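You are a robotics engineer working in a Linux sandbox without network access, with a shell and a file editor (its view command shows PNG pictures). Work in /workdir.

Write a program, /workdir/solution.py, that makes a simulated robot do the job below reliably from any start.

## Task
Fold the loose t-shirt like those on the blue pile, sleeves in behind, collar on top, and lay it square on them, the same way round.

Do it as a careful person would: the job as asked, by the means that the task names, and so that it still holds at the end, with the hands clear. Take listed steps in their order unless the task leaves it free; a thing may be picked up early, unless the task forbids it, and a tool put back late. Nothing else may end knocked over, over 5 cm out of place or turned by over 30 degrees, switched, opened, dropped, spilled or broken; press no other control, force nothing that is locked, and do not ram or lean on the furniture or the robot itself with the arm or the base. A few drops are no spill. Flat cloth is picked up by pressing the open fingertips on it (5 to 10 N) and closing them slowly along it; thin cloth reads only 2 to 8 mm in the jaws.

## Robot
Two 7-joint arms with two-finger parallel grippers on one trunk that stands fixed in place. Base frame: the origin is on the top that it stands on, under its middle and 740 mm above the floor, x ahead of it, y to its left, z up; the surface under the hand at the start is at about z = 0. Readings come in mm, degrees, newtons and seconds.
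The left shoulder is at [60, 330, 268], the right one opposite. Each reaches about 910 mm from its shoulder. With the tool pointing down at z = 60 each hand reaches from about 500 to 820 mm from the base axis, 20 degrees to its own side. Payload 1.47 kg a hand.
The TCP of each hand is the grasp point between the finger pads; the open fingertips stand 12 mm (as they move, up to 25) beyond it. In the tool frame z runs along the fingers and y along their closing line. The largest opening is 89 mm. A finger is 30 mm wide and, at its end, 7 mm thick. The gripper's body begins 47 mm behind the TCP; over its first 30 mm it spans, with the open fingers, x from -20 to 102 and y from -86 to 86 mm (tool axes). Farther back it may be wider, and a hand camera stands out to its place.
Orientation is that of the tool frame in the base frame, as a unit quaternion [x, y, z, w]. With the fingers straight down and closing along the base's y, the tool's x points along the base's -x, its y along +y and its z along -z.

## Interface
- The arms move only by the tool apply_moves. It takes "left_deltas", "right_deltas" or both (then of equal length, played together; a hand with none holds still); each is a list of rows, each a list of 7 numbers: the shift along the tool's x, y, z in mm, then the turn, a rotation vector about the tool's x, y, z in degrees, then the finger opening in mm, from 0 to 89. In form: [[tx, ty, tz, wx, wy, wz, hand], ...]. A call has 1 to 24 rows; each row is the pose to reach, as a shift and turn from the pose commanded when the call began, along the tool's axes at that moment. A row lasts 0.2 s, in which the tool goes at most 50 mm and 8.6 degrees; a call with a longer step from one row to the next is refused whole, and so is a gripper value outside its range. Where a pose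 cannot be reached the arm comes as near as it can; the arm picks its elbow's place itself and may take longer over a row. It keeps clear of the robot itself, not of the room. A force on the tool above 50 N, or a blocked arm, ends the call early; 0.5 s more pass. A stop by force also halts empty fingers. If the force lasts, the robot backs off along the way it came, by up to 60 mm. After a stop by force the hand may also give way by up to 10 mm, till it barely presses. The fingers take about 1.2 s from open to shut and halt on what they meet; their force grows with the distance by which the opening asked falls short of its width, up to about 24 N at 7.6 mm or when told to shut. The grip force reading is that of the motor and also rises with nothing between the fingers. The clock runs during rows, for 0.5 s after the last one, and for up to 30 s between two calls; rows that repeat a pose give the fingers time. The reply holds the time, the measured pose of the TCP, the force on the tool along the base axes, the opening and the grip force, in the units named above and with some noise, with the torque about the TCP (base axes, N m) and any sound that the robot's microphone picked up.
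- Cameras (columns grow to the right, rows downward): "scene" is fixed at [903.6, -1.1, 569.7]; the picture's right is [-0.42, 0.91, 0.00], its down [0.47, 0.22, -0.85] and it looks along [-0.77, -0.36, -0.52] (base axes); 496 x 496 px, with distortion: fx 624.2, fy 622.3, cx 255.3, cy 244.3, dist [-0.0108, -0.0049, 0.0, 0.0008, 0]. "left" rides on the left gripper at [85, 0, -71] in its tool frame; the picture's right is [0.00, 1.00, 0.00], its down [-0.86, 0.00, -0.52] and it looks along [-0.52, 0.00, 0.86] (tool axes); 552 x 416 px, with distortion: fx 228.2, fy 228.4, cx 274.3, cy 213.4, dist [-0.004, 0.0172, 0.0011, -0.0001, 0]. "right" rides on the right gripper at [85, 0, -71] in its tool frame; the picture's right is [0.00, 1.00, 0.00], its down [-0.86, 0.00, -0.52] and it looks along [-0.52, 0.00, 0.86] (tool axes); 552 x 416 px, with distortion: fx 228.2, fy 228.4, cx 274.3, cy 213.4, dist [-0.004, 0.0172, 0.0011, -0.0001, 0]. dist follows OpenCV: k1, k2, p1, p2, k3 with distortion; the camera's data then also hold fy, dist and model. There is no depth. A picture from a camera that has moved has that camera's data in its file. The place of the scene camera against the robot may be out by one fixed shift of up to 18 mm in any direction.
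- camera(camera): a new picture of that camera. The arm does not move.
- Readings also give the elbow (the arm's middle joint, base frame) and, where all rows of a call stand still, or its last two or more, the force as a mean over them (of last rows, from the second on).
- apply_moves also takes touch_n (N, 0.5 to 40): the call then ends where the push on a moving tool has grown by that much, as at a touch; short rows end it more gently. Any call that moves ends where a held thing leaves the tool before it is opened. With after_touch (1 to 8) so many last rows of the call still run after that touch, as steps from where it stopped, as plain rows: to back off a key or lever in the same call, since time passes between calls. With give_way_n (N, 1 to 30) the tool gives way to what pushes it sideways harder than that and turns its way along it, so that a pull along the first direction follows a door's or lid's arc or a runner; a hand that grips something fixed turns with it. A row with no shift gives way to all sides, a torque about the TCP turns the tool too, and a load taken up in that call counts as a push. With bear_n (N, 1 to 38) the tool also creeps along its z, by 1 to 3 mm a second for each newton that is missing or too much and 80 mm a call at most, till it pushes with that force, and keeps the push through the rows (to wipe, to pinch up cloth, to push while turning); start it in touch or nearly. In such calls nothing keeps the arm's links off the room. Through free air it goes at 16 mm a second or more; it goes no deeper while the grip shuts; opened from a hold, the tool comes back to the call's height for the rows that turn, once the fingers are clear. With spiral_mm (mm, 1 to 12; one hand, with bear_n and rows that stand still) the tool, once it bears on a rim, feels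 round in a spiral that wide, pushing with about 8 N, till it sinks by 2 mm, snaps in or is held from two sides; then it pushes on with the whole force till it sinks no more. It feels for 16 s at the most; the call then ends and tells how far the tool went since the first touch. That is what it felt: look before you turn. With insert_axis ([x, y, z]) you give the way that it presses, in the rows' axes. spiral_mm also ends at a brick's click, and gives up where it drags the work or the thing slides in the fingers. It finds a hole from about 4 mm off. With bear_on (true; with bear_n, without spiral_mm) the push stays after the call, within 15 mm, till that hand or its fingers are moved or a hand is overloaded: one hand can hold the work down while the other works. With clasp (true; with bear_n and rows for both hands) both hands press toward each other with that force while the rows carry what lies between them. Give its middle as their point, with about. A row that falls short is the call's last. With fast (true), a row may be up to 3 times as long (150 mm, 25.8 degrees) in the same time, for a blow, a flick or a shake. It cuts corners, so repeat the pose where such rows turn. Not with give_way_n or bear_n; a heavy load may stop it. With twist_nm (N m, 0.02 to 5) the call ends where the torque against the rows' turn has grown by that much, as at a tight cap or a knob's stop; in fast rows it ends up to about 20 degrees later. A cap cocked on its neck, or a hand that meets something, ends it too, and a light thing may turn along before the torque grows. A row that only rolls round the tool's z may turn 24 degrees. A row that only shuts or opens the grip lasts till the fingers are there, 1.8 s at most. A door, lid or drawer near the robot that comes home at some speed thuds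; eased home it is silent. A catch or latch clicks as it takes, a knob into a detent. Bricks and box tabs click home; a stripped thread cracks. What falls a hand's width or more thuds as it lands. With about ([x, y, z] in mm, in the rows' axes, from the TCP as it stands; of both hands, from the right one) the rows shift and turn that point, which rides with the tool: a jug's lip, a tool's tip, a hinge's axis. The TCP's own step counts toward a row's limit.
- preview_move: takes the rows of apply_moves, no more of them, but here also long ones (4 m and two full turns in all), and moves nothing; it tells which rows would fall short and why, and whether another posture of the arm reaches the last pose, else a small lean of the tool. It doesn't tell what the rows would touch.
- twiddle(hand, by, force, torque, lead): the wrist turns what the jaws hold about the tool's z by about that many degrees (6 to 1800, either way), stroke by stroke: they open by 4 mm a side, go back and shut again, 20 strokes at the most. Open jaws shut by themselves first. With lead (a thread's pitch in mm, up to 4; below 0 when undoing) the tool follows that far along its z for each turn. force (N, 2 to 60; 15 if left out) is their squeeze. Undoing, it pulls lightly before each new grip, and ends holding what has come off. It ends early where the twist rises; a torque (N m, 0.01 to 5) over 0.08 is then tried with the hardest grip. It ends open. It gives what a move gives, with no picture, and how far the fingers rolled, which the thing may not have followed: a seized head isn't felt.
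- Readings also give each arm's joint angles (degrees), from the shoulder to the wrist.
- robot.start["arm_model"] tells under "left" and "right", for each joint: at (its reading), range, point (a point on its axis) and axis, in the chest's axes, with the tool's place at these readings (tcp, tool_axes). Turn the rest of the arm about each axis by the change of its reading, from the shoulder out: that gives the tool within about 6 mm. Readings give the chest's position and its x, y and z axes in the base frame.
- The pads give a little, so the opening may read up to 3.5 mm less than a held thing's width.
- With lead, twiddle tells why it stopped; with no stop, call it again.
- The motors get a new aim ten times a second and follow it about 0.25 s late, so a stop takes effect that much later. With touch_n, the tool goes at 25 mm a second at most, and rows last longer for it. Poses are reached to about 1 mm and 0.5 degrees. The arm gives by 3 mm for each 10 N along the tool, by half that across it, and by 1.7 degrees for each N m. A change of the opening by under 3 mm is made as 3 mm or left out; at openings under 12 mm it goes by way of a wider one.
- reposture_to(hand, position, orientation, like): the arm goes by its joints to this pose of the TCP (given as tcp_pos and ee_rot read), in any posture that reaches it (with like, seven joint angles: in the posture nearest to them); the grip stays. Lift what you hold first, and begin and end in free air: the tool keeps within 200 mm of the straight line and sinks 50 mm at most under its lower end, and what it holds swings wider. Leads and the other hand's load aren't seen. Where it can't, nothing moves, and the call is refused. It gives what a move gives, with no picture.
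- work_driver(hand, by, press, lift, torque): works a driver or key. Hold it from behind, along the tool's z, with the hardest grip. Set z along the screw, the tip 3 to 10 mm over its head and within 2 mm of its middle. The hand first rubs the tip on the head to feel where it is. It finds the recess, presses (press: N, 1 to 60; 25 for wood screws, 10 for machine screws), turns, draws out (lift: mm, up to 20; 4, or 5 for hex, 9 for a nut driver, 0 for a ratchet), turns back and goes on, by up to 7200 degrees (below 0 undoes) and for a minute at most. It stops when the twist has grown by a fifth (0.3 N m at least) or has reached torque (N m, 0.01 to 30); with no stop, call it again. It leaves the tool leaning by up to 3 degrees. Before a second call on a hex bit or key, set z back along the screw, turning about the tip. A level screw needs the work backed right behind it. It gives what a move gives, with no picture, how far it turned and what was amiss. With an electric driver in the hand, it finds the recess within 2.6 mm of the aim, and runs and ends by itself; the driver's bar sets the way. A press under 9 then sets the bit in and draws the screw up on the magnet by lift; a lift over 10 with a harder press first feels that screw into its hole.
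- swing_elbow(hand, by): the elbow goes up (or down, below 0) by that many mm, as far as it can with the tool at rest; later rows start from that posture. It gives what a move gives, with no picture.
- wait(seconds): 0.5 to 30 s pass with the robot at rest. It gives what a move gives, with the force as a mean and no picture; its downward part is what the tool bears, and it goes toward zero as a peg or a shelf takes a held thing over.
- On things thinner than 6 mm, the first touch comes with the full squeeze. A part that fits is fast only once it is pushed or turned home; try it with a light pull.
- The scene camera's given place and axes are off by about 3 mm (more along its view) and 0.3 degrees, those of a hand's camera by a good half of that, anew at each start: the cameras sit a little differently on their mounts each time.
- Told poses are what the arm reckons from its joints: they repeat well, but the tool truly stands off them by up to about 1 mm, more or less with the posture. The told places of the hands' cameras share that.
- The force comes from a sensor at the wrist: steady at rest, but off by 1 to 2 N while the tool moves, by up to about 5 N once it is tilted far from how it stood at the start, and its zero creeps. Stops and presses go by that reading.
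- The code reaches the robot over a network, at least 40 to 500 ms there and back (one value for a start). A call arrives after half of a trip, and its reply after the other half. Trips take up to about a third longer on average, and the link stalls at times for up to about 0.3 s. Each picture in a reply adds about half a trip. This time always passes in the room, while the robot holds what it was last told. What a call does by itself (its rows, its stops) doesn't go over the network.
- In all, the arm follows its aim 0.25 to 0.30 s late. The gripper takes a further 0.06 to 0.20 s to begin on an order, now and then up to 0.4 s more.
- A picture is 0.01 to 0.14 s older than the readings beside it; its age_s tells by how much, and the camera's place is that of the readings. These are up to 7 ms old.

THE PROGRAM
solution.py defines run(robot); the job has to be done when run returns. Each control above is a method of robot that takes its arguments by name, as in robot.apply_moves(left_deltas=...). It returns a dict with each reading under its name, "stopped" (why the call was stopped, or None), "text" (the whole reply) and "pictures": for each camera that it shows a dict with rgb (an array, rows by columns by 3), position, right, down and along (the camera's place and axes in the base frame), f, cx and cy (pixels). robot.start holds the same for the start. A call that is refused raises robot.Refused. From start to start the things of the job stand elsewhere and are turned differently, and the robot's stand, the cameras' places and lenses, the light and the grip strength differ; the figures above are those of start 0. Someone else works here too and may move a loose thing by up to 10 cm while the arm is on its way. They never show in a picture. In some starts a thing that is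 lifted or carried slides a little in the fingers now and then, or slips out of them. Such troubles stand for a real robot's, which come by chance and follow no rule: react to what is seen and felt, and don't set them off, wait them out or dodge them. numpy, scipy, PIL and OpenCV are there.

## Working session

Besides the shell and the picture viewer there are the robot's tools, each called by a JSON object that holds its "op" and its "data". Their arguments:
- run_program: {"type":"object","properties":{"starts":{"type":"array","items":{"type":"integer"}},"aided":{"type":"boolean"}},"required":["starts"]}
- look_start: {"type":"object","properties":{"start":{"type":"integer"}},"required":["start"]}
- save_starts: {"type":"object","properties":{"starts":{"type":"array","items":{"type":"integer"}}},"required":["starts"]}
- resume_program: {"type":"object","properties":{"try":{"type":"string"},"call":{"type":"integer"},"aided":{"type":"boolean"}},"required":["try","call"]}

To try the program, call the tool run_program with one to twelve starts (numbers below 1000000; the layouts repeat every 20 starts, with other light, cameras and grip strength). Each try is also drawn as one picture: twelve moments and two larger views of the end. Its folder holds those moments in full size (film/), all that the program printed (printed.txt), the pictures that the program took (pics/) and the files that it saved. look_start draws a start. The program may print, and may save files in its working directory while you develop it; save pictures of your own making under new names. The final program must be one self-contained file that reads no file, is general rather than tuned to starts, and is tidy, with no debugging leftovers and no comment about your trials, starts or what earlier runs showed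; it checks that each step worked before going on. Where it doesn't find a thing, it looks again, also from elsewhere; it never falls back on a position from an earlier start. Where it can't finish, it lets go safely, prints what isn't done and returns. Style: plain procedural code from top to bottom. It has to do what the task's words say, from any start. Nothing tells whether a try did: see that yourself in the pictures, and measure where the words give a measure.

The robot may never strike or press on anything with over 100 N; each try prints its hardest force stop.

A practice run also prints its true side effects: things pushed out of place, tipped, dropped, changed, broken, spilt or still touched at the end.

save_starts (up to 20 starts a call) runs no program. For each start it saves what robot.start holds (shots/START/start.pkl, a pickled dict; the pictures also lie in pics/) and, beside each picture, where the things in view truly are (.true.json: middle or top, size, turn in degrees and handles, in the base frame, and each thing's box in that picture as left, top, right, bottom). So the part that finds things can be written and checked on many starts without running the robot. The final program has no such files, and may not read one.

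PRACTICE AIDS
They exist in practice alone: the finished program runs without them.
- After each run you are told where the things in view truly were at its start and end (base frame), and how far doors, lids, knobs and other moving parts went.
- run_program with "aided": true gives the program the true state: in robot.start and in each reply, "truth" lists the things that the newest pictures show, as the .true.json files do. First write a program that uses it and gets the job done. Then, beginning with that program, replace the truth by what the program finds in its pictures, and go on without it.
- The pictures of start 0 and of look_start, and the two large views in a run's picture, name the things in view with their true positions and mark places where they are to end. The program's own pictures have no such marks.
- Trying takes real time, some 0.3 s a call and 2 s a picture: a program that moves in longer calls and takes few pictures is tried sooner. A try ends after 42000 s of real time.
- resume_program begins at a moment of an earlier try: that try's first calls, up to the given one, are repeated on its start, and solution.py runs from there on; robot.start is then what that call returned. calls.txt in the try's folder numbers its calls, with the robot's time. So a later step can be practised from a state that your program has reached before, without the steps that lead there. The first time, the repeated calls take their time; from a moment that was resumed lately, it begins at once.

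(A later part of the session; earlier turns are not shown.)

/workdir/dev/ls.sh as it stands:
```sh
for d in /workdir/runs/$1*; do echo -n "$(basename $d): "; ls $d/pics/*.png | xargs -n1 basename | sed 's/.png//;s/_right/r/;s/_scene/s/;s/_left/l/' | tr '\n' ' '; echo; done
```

View /workdir/dev/v.png

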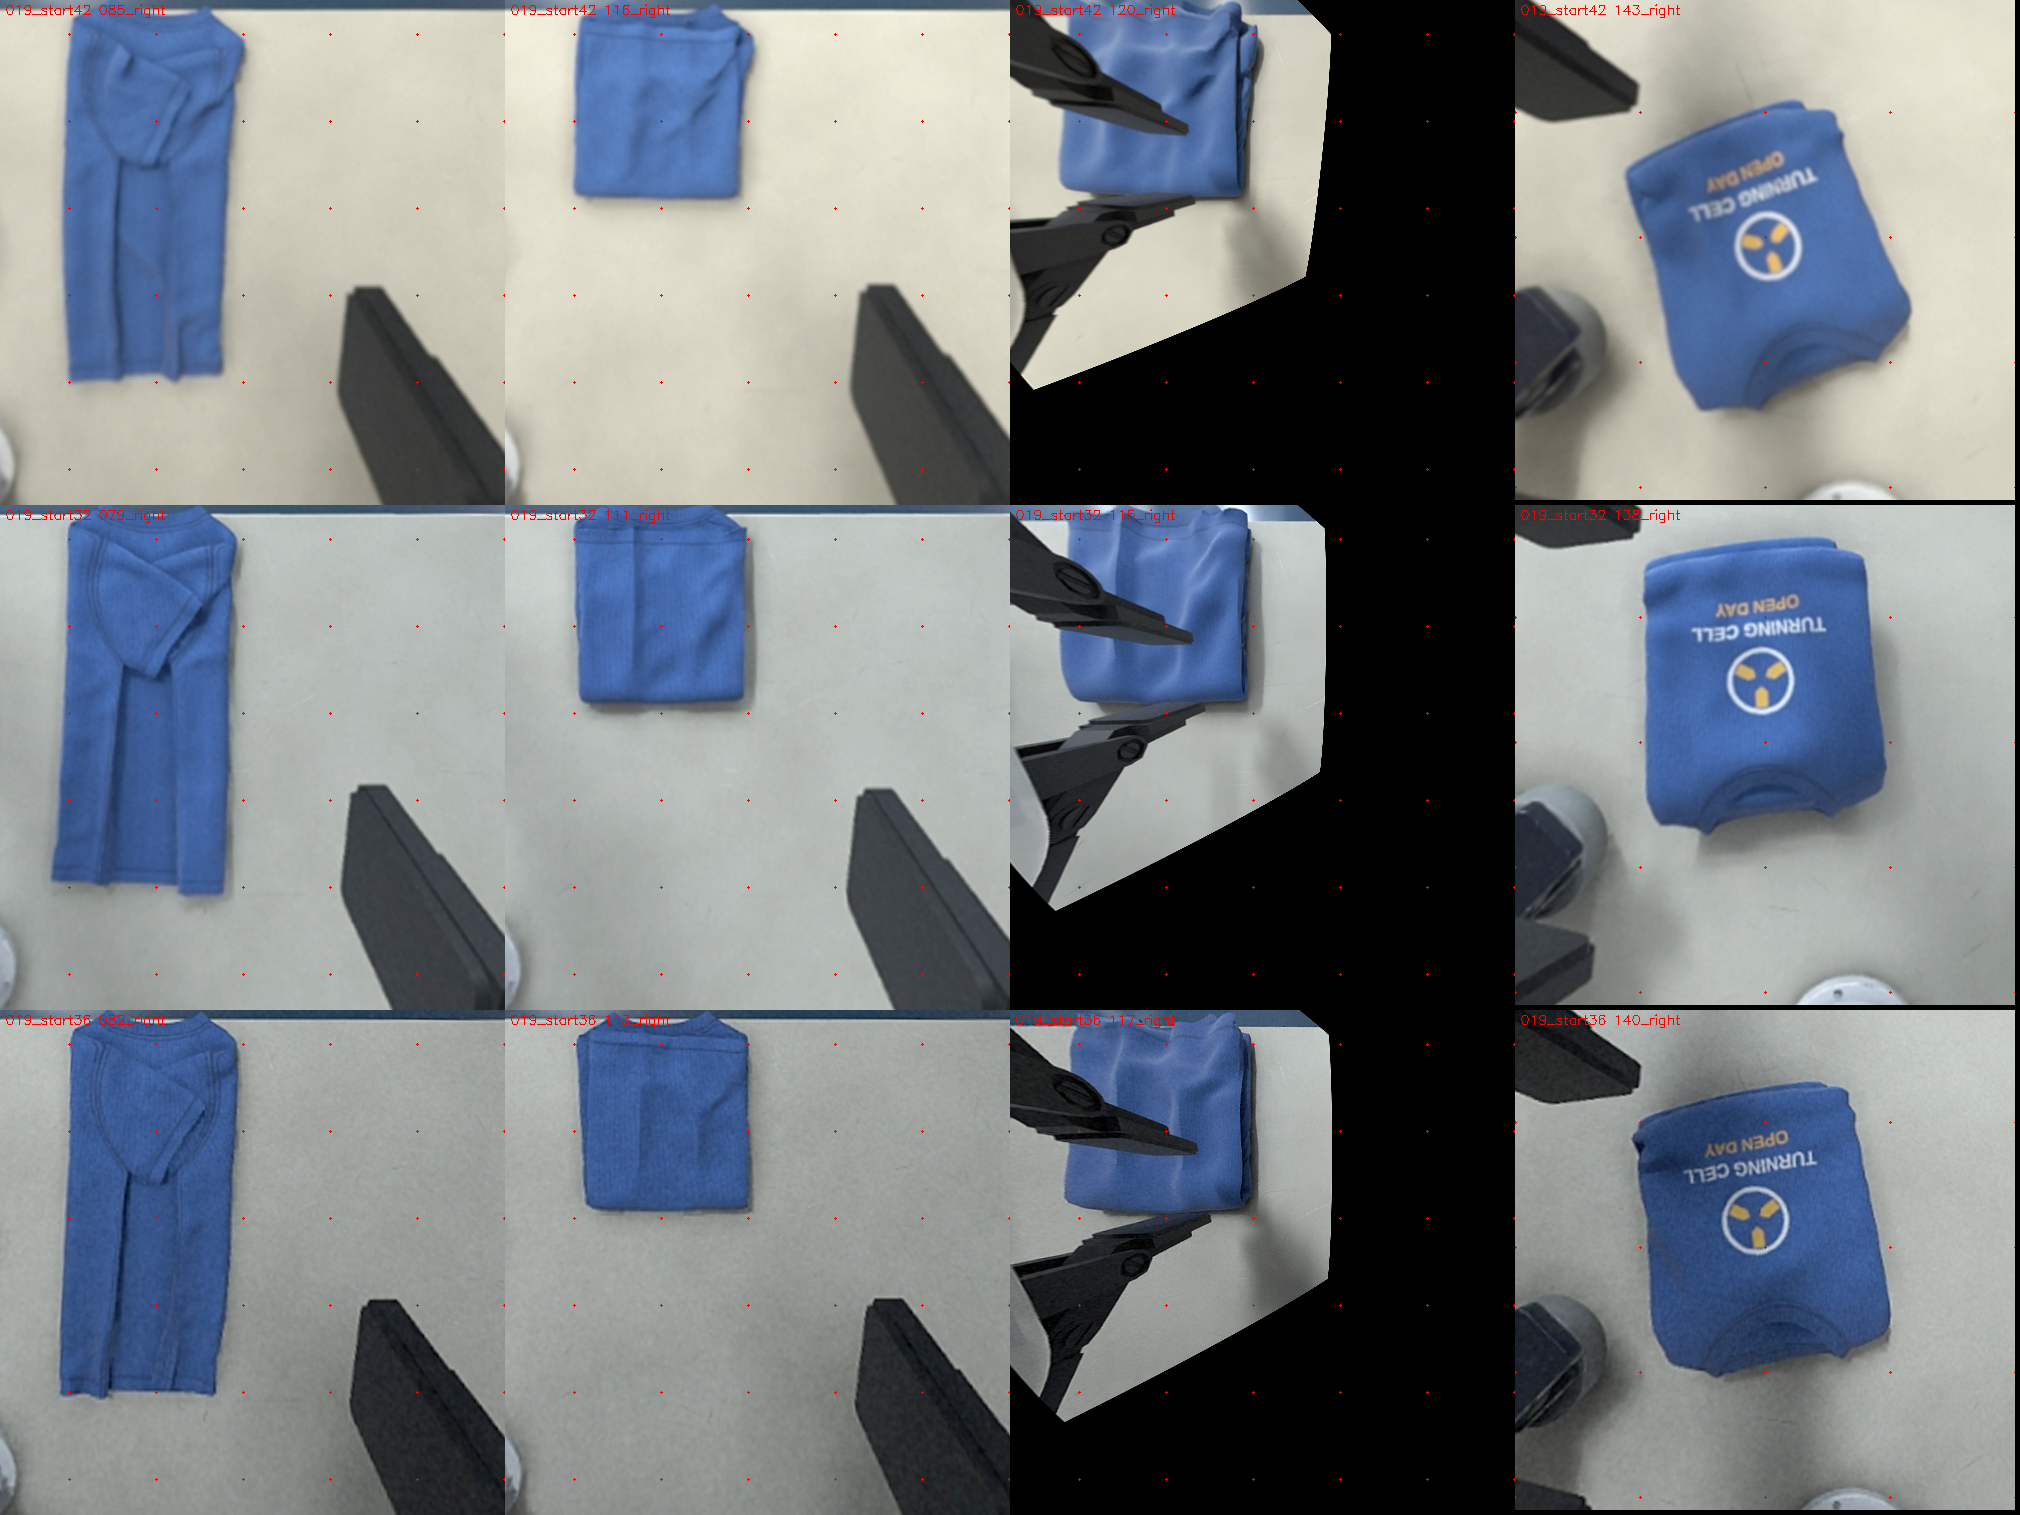

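```bash
cd /workdir; sh dev/ls.sh 019_start36; python3 dev/w.py 019_36:zR4 R5 S1 zR6 019_25:z028 031 S1 019_42:z041 cols=4 s=0.85; sh dev/ls.sh 019_start25
```

```text
019_start36: 000l 000r 000s 005r 008r 010r 012r 015r 024r 025s 027r 037r 038s 040r 050r 051s 053r 063r 064s 074r 075s 082r 083s 086r 093l 103r 104s 113r 114s 117r 124l 131r 138r 140r 142r 144s 
019_start25: 000l 000r 000s 005r 007r 009r 012r 014r 016r 019r 028r 029s 031r 041r 042s 044r 
```

View /workdir/dev/v.png

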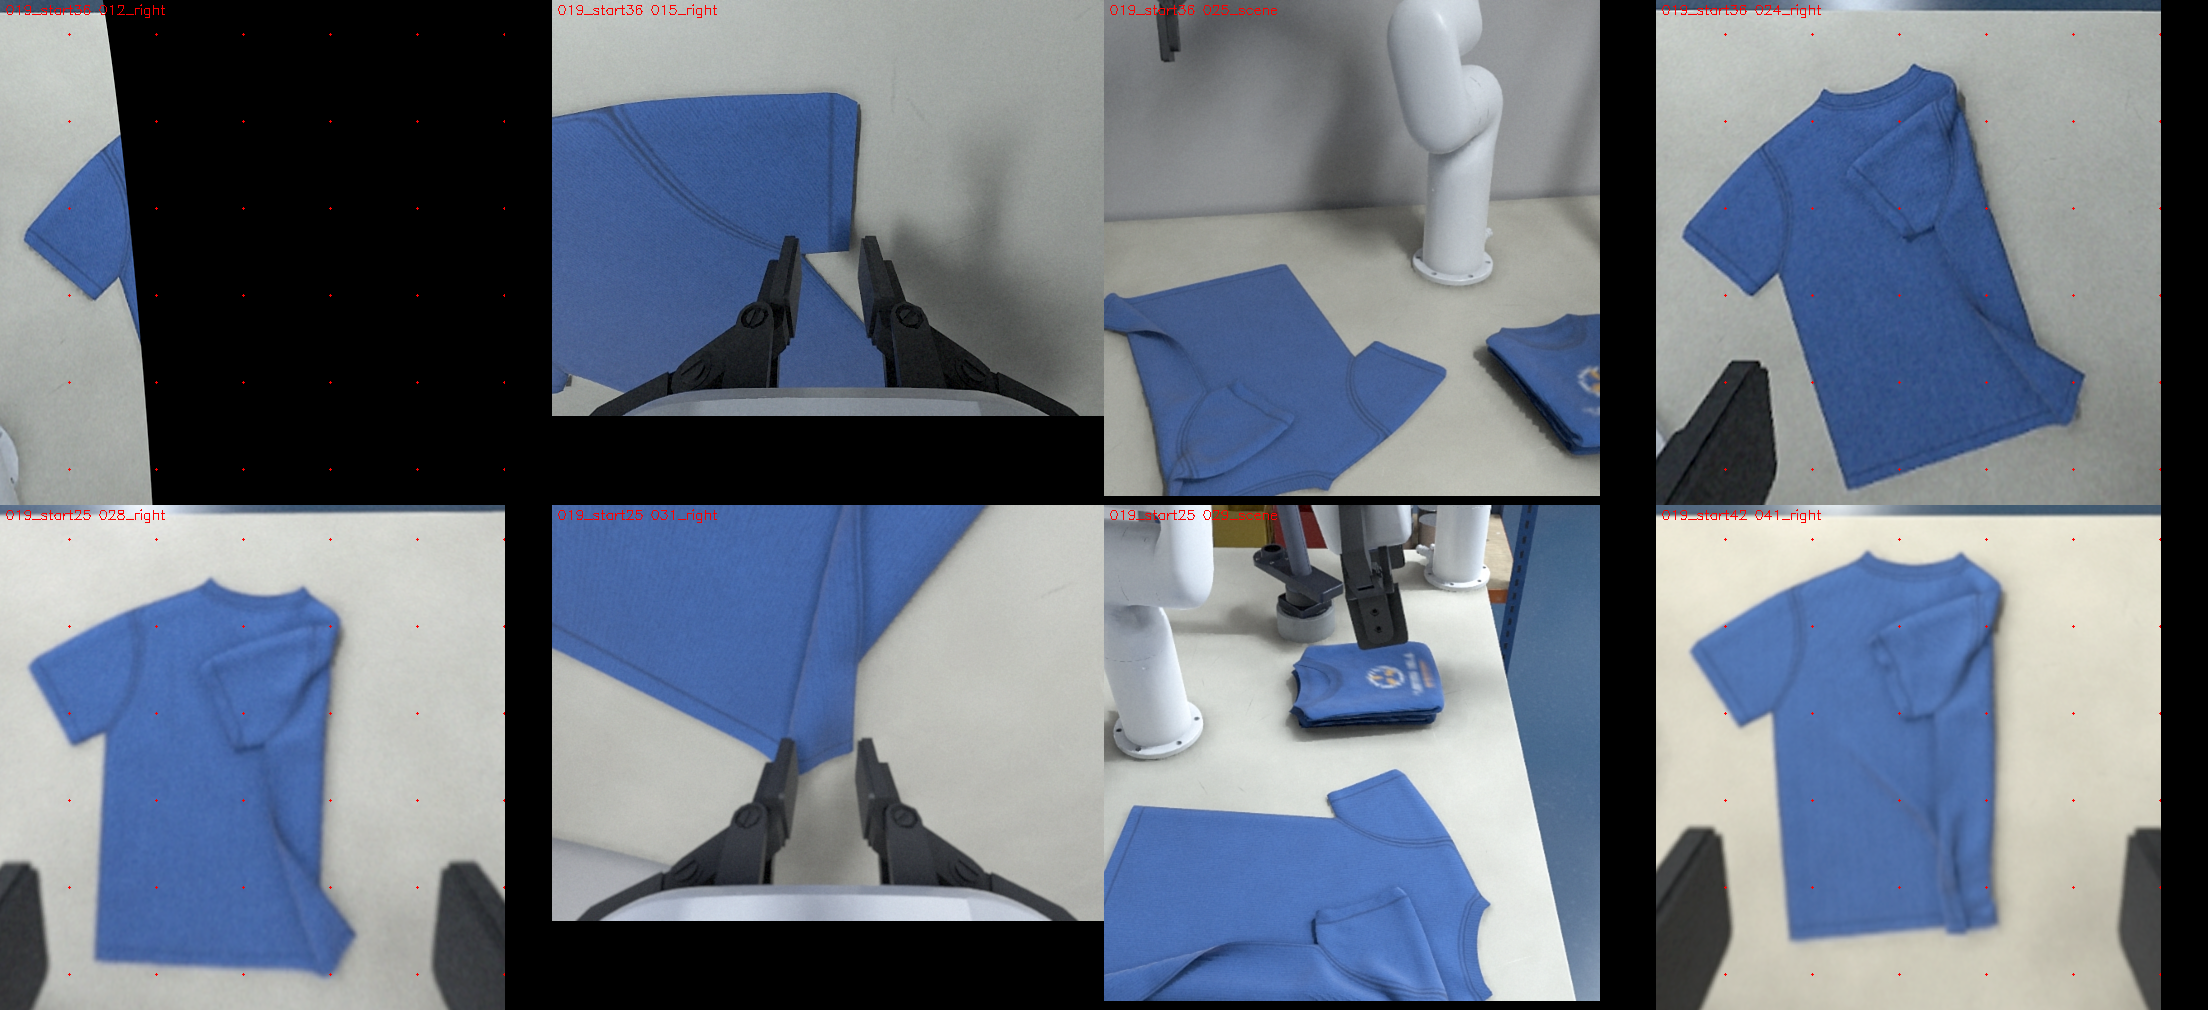

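```bash
cd /workdir; wc dev/main.py; cat dev/main.py | sed -n 1,420p
```

```text
  799  4969 39380 dev/main.py
"""Fold the loose t-shirt like those on the pile and lay it on them.

The shirt lies on its front. The right hand folds both sides in and presses the creases, then slides the strip to
where both hands reach it. Together they fold the hem up to the collar, lift the packet by its fold and lay it on the
pile, which turns its front up.

A frame is (origin, across, along) on the table. A shirt's frame has its origin in the middle of the hem and runs along
to the collar; the pile's has its origin in the middle and runs along from the collar to the fold.
A hand's stance is a yaw (the heading in which its camera looks) and a lean (a level vector: where the fingers point,
times their angle from the vertical in degrees).
"""
import re

import cv2
import numpy as np
from scipy.optimize import least_squares
from scipy.spatial import cKDTree
from scipy.spatial.transform import Rotation

UP = np.array([0.0, 0.0, 1.0])
UPRIGHT = np.zeros(3)
FINGERTIP = 25.0        # the shut fingertips stand this far beyond the TCP
SPREAD_RISE = 13.0      # fully open, they stand this much farther back
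EMPTY = 1.0             # jaws that read less than this hold no cloth
ARM_BASE = {"left": np.array([60.0, 330.0, 0.0]), "right": np.array([60.0, -330.0, 0.0])}
SIDE = {"left": -1, "right": 1}
NEAREST, FARTHEST = 225.0, 715.0    # from an arm's base, for upright fingers on the table
WORK_HEADING = 45.0                 # along this heading both hands can work side by side
TRIES = 4


class Trouble(Exception):
    """The job cannot go on."""


class Mishap(Exception):
    """A step went wrong and may be tried again after a new look."""


# ---------------------------------------------------------------- geometry

def unit(vector):
    return vector / np.linalg.norm(vector)


def flat(point):
    return np.array([point[0], point[1], 0.0])


def heading(vector):
    return np.degrees(np.arctan2(vector[1], vector[0]))


def direction(angle):
    return np.array([np.cos(np.radians(angle)), np.sin(np.radians(angle)), 0.0])


def nearest_turn(angle, near, period):
    return angle + period * np.round((near - angle) / period)


def make_frame(origin, angle):
    return flat(origin), direction(angle - 90), direction(angle)


def to_frame(frame, points):
    origin, across, along = frame
    return np.stack([(points - origin) @ across, (points - origin) @ along], axis=-1)


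def from_frame(frame, points, z=0.0):
    origin, across, along = frame
    return origin + np.asarray(points, float) @ np.array([across, along]) + z * UP


def area(outline):
    return cv2.contourArea(outline[:, :2].astype(np.float32))


def centroid(outline):
    moments = cv2.moments(outline[:, :2].astype(np.float32))
    return np.array([moments["m10"], moments["m01"], 0.0]) / moments["m00"]


def span_at(local, along):
    """The least and the greatest across of an outline, at this place along it."""
    cut = local[np.abs(local[:, 1] - along) < 3, 0]
    if len(cut) < 2:
        raise Trouble("the shirt has lost its shape")
    return np.array([cut.min(), cut.max()])


def reach(hand, point):
    return np.linalg.norm(flat(point) - ARM_BASE[hand])


# ---------------------------------------------------------------- moving

def tool_rotation(yaw, lean):
    down = Rotation.from_euler("z", yaw, degrees=True) * Rotation.from_quat([0, 1, 0, 0])
    return Rotation.from_rotvec(np.cross(lean, UP), degrees=True) * down


def pose_now(job, hand):
    """The place of the fingertips, the yaw and the lean."""
    rotation = Rotation.from_quat(job["reply"][hand + "_ee_rot"])
    fingers = rotation.apply([0, 0, 1])
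    lean = np.degrees(np.arccos(np.clip(-fingers[2], -1, 1))) * direction(heading(fingers))
    upright = Rotation.from_rotvec(np.cross(lean, UP), degrees=True).inv() * rotation
    tip = np.array(job["reply"][hand + "_tcp_pos"]) + FINGERTIP * fingers
    return tip, nearest_turn(heading(upright.apply([-1, 0, 0])), 160, 360), lean


def check_grip(job):
    """Strike the hands that have lost the cloth from the list of those that hold it."""
    empty = [hand for hand in job["holding"] if job["reply"][hand + "_gripper_width"] < EMPTY]
    job["holding"] = [hand for hand in job["holding"] if hand not in empty]
    if empty:
        raise Mishap(f"the {empty[0]} hand holds no cloth")


def plan_rows(job, paths, pace):
    """Cut the hands' paths into short rows: for each, the number of the stop ahead and each hand's pose and opening."""
    last, rows = {hand: pose_now(job, hand) for hand in paths}, []
    for number, stops in enumerate(zip(*paths.values())):
        ahead = dict(zip(paths, stops))
        length = max(np.linalg.norm(ahead[hand][0] - last[hand][0]) for hand in paths)
        turn = max(np.hypot(ahead[hand][1] - last[hand][1], np.linalg.norm(ahead[hand][2] - last[hand][2])) for hand in paths)
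        count = int(np.ceil(max(1, length / pace, turn / 7)))
        for part in np.arange(1, count + 1) / count:
            poses = {}
            for hand in paths:
                tip, yaw, lean = (old + part * (new - old) for old, new in zip(last[hand][:3], ahead[hand]))
                rotation = tool_rotation(yaw, lean)
                poses[hand] = (tip - rotation.apply([0, 0, FINGERTIP]), rotation, ahead[hand][3])
            rows.append((number, poses))
        last = ahead
    return rows


def move_hands(robot, job, paths, pace=44.0, **options):
    """Lead each hand through its stops (fingertip, yaw, lean, opening), in step with the other."""
    rows = plan_rows(job, paths, pace)
    for first in range(0, len(rows), 24):
        deltas = {}
        for hand in paths:
            origin = np.array(job["reply"][hand + "_tcp_pos"])
            back = Rotation.from_quat(job["reply"][hand + "_ee_rot"]).inv()
            deltas[hand + "_deltas"] = [np.r_[back.apply(place - origin), (back * rotation).as_rotvec(degrees=True), opening].tolist()
                                        for place, rotation, opening in (poses[hand] for _, poses in rows[first:first + 24])]
        job["reply"] = robot.apply_moves(**deltas, **options)
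        trace(job, paths)  #DEV
        check_grip(job)
        stopped = job["reply"]["stopped"]
        lifted_off = re.search(r"row (\d+).*left the tool", stopped or "")
        if lifted_off and not job["holding"]:    # fingers that lift off pressed cloth end the call, too
            ahead = rows[min(first + int(lifted_off[1]), len(rows)) - 1][0]
            return move_hands(robot, job, {hand: stops[ahead:] for hand, stops in paths.items()}, pace, **options)
        if stopped and "touch_n" in options:
            return
        if stopped:
            raise Mishap("a move was " + stopped)


def move(robot, job, hand, stops, **options):
    move_hands(robot, job, {hand: stops}, **options)


def take_posture(robot, job, hand, tip, yaw, like):
    """Go to an upright pose in free air, with the joints near these angles."""
    rotation = tool_rotation(yaw, UPRIGHT)
    try:
        job["reply"] = robot.reposture_to(hand=hand, position=(tip + FINGERTIP * UP).tolist(),
                                          orientation=rotation.as_quat().tolist(), like=like)
        trace(job, [hand])  #DEV
    except robot.Refused:
        print("REFUSED reposture", hand)  #DEV
        move(robot, job, hand, [(tip, yaw, UPRIGHT, 89)])


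def park_left(robot, job):
    take_posture(robot, job, "left", ARM_BASE["left"] + [330, -30, 320], WORK_HEADING + 90, [5, -25, 0, 115, 0, 90, -40])


def rise(robot, job):
    """Open the hands a little and take those that are low straight up."""
    job["holding"] = []
    for hand in SIDE:
        tip, yaw, lean = pose_now(job, hand)
        if tip[2] < 120:
            move(robot, job, hand, [(tip, yaw, lean, 32), (flat(tip) + 130 * UP, yaw, lean, 32)])


# ---------------------------------------------------------------- seeing

def take_picture(robot, camera):
    return robot.camera(camera=camera)["pictures"][camera]


def colours_at(picture, points):
    """The picture's colours at a grid of points in the base frame; black where it doesn't show them."""
    offset = points - picture["position"]
    depth = np.maximum(offset @ picture["along"], 1e-3)
    x, y = offset @ picture["right"] / depth, offset @ picture["down"] / depth
    r2 = np.minimum(x * x + y * y, 4.0)
    k1, k2, p1, p2, k3 = picture.get("dist", np.zeros(5))
    radial = 1 + r2 * (k1 + r2 * (k2 + r2 * k3))
    column = picture["cx"] + picture["f"] * (x * radial + 2 * p1 * x * y + p2 * (r2 + 2 * x * x))
    row = picture["cy"] + picture.get("fy", picture["f"]) * (y * radial + p1 * (r2 + 2 * y * y) + 2 * p2 * x * y)
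    column, row = (np.where(r2 < 4.0, value, -9).astype(np.float32) for value in (column, row))
    return cv2.remap(picture["rgb"].astype(np.float32), column, row, cv2.INTER_LINEAR)


def level_grid(centre, half, z, step=1.0):
    x, y = np.meshgrid(np.arange(-half, half, step), np.arange(-half, half, step))
    return np.dstack([centre[0] + x, centre[1] + y, np.full(x.shape, float(z))])


def is_blue(colours):
    red, blue = colours[..., 0], colours[..., 2]
    return (blue - red) / (blue + red + 20) > 0.19


def is_pale(colours):
    brightness = np.where(is_blue(colours), 0, colours.mean(axis=-1))
    return brightness > max(70, 0.55 * np.percentile(brightness, 97))


def grown(mask, pixels):
    return cv2.dilate(mask.astype(np.uint8), cv2.getStructuringElement(cv2.MORPH_ELLIPSE, (2 * pixels + 1,) * 2)) > 0


def find_table_edge(picture, spot):
    """The longest straight line between pale top and blue floor, as (outward normal, distance), or None."""
    grid = level_grid(spot, 600, 0, step=2)
    colours = colours_at(picture, grid)
    blue = is_blue(colours)
    border = blue & grown(~blue, 1) & grown(is_pale(colours), 3)
    lines = cv2.HoughLines(border.astype(np.uint8), 2, np.radians(0.25), 190)
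    if lines is None:
        return None
    distance, angle = lines[0, 0]
    points = grid[border]
    points = points[np.abs((points - grid[0, 0]) @ direction(np.degrees(angle)) - 2 * distance) < 6]
    normal = direction(heading(np.linalg.svd(points - points.mean(axis=0), full_matrices=False)[2][1]))
    normal *= np.sign(points.mean(axis=0) @ normal)
    return normal, np.median(points @ normal)


def cloth_patches(job, picture, centre, z):
    """The outlines of the larger blue things on the table, taken to lie at this height."""
    grid = level_grid(centre, 520, z)
    normal, limit = job["table_edge"]
    eye = picture["position"]
    on_table = eye @ normal + (grid - eye) @ normal * eye[2] / (eye[2] - z) < limit - 5
    mask = is_blue(colours_at(picture, grid)) & on_table
    mask = cv2.morphologyEx(mask.astype(np.uint8), cv2.MORPH_OPEN, np.ones((5, 5), np.uint8))
    contours = cv2.findContours(mask, cv2.RETR_EXTERNAL, cv2.CHAIN_APPROX_NONE)[0]
    return [flat(grid[0, 0]) + np.c_[c[:, 0], np.zeros(len(c))] for c in contours if cv2.contourArea(c) > 12000]


def look_down(robot, job, spot):
    """A picture from high above, with the spot between the open fingers."""
    ahead = direction(WORK_HEADING)
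    move(robot, job, "right", [(flat(spot) + 100 * ahead + 395 * UP, WORK_HEADING + 180, 12 * ahead, 89)])
    return take_picture(robot, "right")


def measure_open_shirt(outline):
    """The frame and size of a shirt that lies open, or None if the outline is no whole shirt."""
    middle, tree = centroid(outline), cKDTree(outline)

    def asymmetry(angle):
        across = direction(angle - 90)
        mirrored = outline[::8] - 2 * np.outer((outline[::8] - middle) @ across, across)
        return np.minimum(tree.query(mirrored)[0], 20).mean()

    angle = min(np.arange(0, 180, 0.5), key=asymmetry)
    local = to_frame(make_frame(middle, angle), outline)
    if local[np.abs(local[:, 0]).argmax(), 1] < 0:
        angle, local = angle + 180, -local
    hem = np.median(local[(np.abs(local[:, 0]) < 60) & (local[:, 1] < 0), 1])
    frame = make_frame(middle + hem * direction(angle), angle)
    local = to_frame(frame, outline)
    length = local[:, 1].max()
    half = np.ptp(span_at(local, 0.25 * length)) / 2
    if asymmetry(angle) > 4 or local[:, 0].max() < 1.25 * half:
        return None
    return {"frame": frame, "outline": outline, "length": length, "half": half}


def view_spot(frame):
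    """From over this spot the fingers hide neither the hem nor the sleeves."""
    low, middle, ahead = from_frame(frame, [0, 80]), from_frame(frame, [0, 225]), direction(WORK_HEADING)
    return low + (middle - low) @ ahead * ahead


def find_shirt(robot, job):
    """Look around until the table's edge and the whole open shirt are seen."""
    for bearing in (-10, 15, -30, 35):
        spot = ARM_BASE["right"] + 420 * direction(bearing)
        for _ in range(2):
            picture = look_down(robot, job, spot)
            job["table_edge"] = job.get("table_edge") or find_table_edge(picture, spot)
            patches = cloth_patches(job, picture, spot, 3) if job["table_edge"] else []
            outline = max(patches, key=area, default=None)
            if outline is None or area(outline) < 80000:
                break
            job["shirt"] = measure_open_shirt(outline)
            if job["shirt"]:
                describe(job, 0)  #DEV
                return
            spot = centroid(outline)
    raise Trouble("no open t-shirt was found")


def fit_frame(shirt, outline, unchanged):
    """The frame in which the unchanged parts of the old outline lie on the new one, and their misfit."""
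    local = to_frame(shirt["frame"], shirt["outline"])
    local = local[unchanged(local[:, 0], local[:, 1])][::5]
    tree = cKDTree(outline)

    def misfit(pose):
        return tree.query(from_frame(make_frame(pose, pose[2]), local))[0]

    origin, _, along = shirt["frame"]
    middle = to_frame(shirt["frame"], centroid(shirt["outline"]))
    guesses = [[*origin[:2], heading(along)]]
    for angle in heading(along) + np.arange(-40, 41, 10):
        guesses.append([*(centroid(outline) - from_frame(make_frame(UPRIGHT, angle), middle))[:2], angle])
    fits = [least_squares(misfit, guess, loss="cauchy", f_scale=3.0, x_scale=[1, 1, 0.25], max_nfev=40) for guess in guesses]
    best = min(fits, key=lambda fit: fit.cost).x
    return make_frame(best, best[2]), np.median(misfit(best))


def look_at_shirt(robot, job, unchanged, z=5.0):
    """Renew the shirt's outline and frame; unchanged(across, along) tells which parts have kept their shape."""
    shirt = job["shirt"]
    spot = view_spot(shirt["frame"])
    for shift in ([0, 0, 0], [0, 0, 0], [70, 0, 0], [0, 70, 0]):
        picture = look_down(robot, job, spot + shift)
        patches = cloth_patches(job, picture, spot, z)
        if not patches:
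            continue
        outline = min(patches, key=lambda patch: np.linalg.norm(centroid(patch) - centroid(shirt["outline"])))
        frame, misfit = fit_frame(shirt, outline, unchanged)
        in_view = np.linalg.norm(view_spot(frame) - spot) < 45
        spot = view_spot(frame)
        if misfit < 5 and in_view:
            shirt.update(frame=frame, outline=outline)
            describe(job, misfit)  #DEV
            take_picture(robot, "scene")  #DEV
            return
        print("poor look", misfit, in_view)  #DEV
    raise Trouble("the shirt is no longer recognised")


def measure_packet(outline, near):
    """The frame (in the middle, heading about near), width, length and fill of the rectangle around an outline."""
    middle, _, angle = cv2.minAreaRect(outline[:, :2].astype(np.float32))
    frame = make_frame(middle, nearest_turn(angle, near, 90))
    local = to_frame(frame, outline)
    places = np.linspace(-0.3, 0.3, 7) * np.ptp(local[:, 1])
    slope = np.polyfit(places, [span_at(local, place).mean() for place in places], 1)[0]
    frame = make_frame(middle, heading(frame[2]) - np.degrees(slope))
    local = to_frame(frame, outline)
    sides = np.median([span_at(local, place) for place in places], axis=0)
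    ends = np.array([local[:, 1].min(), local[:, 1].max()])
    frame = make_frame(from_frame(frame, [sides.mean(), ends.mean()]), heading(frame[2]))
    return {"frame": frame, "outline": outline, "width": np.ptp(sides), "length": np.ptp(ends),
            "fill": area(outline) / np.ptp(sides) / np.ptp(ends)}


def measure_pile(job, picture, spot, z):
    """The folded shirt that is seen whole near this spot, or None. The collar is at the end with the notch."""
    for outline in sorted(cloth_patches(job, picture, spot, z), key=lambda patch: np.linalg.norm(centroid(patch) - spot)):
        _, size, angle = cv2.minAreaRect(outline[:, :2].astype(np.float32))
        if not 140 < min(size) < max(size) < 320 or area(outline) < 0.8 * size[0] * size[1]:
            continue
        angle += 90 * (size[1] > size[0])
        pile = measure_packet(outline, angle)
        local = to_frame(pile["frame"], outline)
        centre_line = local[np.abs(local[:, 0]) < 15, 1]
        if centre_line.min() + centre_line.max() < 0:
            pile = measure_packet(outline, angle + 180)
        return {**pile, "top": z}
    return None


def top_height(pictures, middle):
    """The height at which two pictures agree best about what lies around this spot."""
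    def agreement(z):
        views = [colours_at(picture, level_grid(middle, 75, z, step=1.5))[..., 0] for picture in pictures]
        views = [cv2.GaussianBlur(view, (0, 0), 1) - cv2.GaussianBlur(view, (0, 0), 6) for view in views]
        return np.corrcoef(views[0].ravel(), views[1].ravel())[0, 1]

    return float(max(range(5, 130), key=agreement))


def look_at_pile(robot, job, spot, back=40):
    """A picture from over the pile, with the wrist kept well away from the arm's base."""
    _, across, ahead = make_frame(spot, WORK_HEADING)
    tip = flat(spot) - 25 * across + back * ahead + 290 * UP
    move(robot, job, "right", [(tip, WORK_HEADING + 90, 20 * across - 12 * ahead, 89)])
    return take_picture(robot, "right")


def survey_pile(robot, job, spot):
    """The pile near this spot, measured from two places, or None."""
    pictures = [look_at_pile(robot, job, spot, back) for back in (130, 10)]
    pile = measure_pile(job, pictures[1], spot, top_height(pictures, spot))
    describe_pile(job, pile)  #DEV
    return pile


def find_pile(robot, job):
    """Look around between the arms for the pile."""
    for bearing, distance in ((60, 300), (63, 400), (35, 300), (85, 320)):
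        spot = ARM_BASE["right"] + distance * direction(bearing)
        glimpse = measure_pile(job, look_at_pile(robot, job, spot), spot, 30)
```

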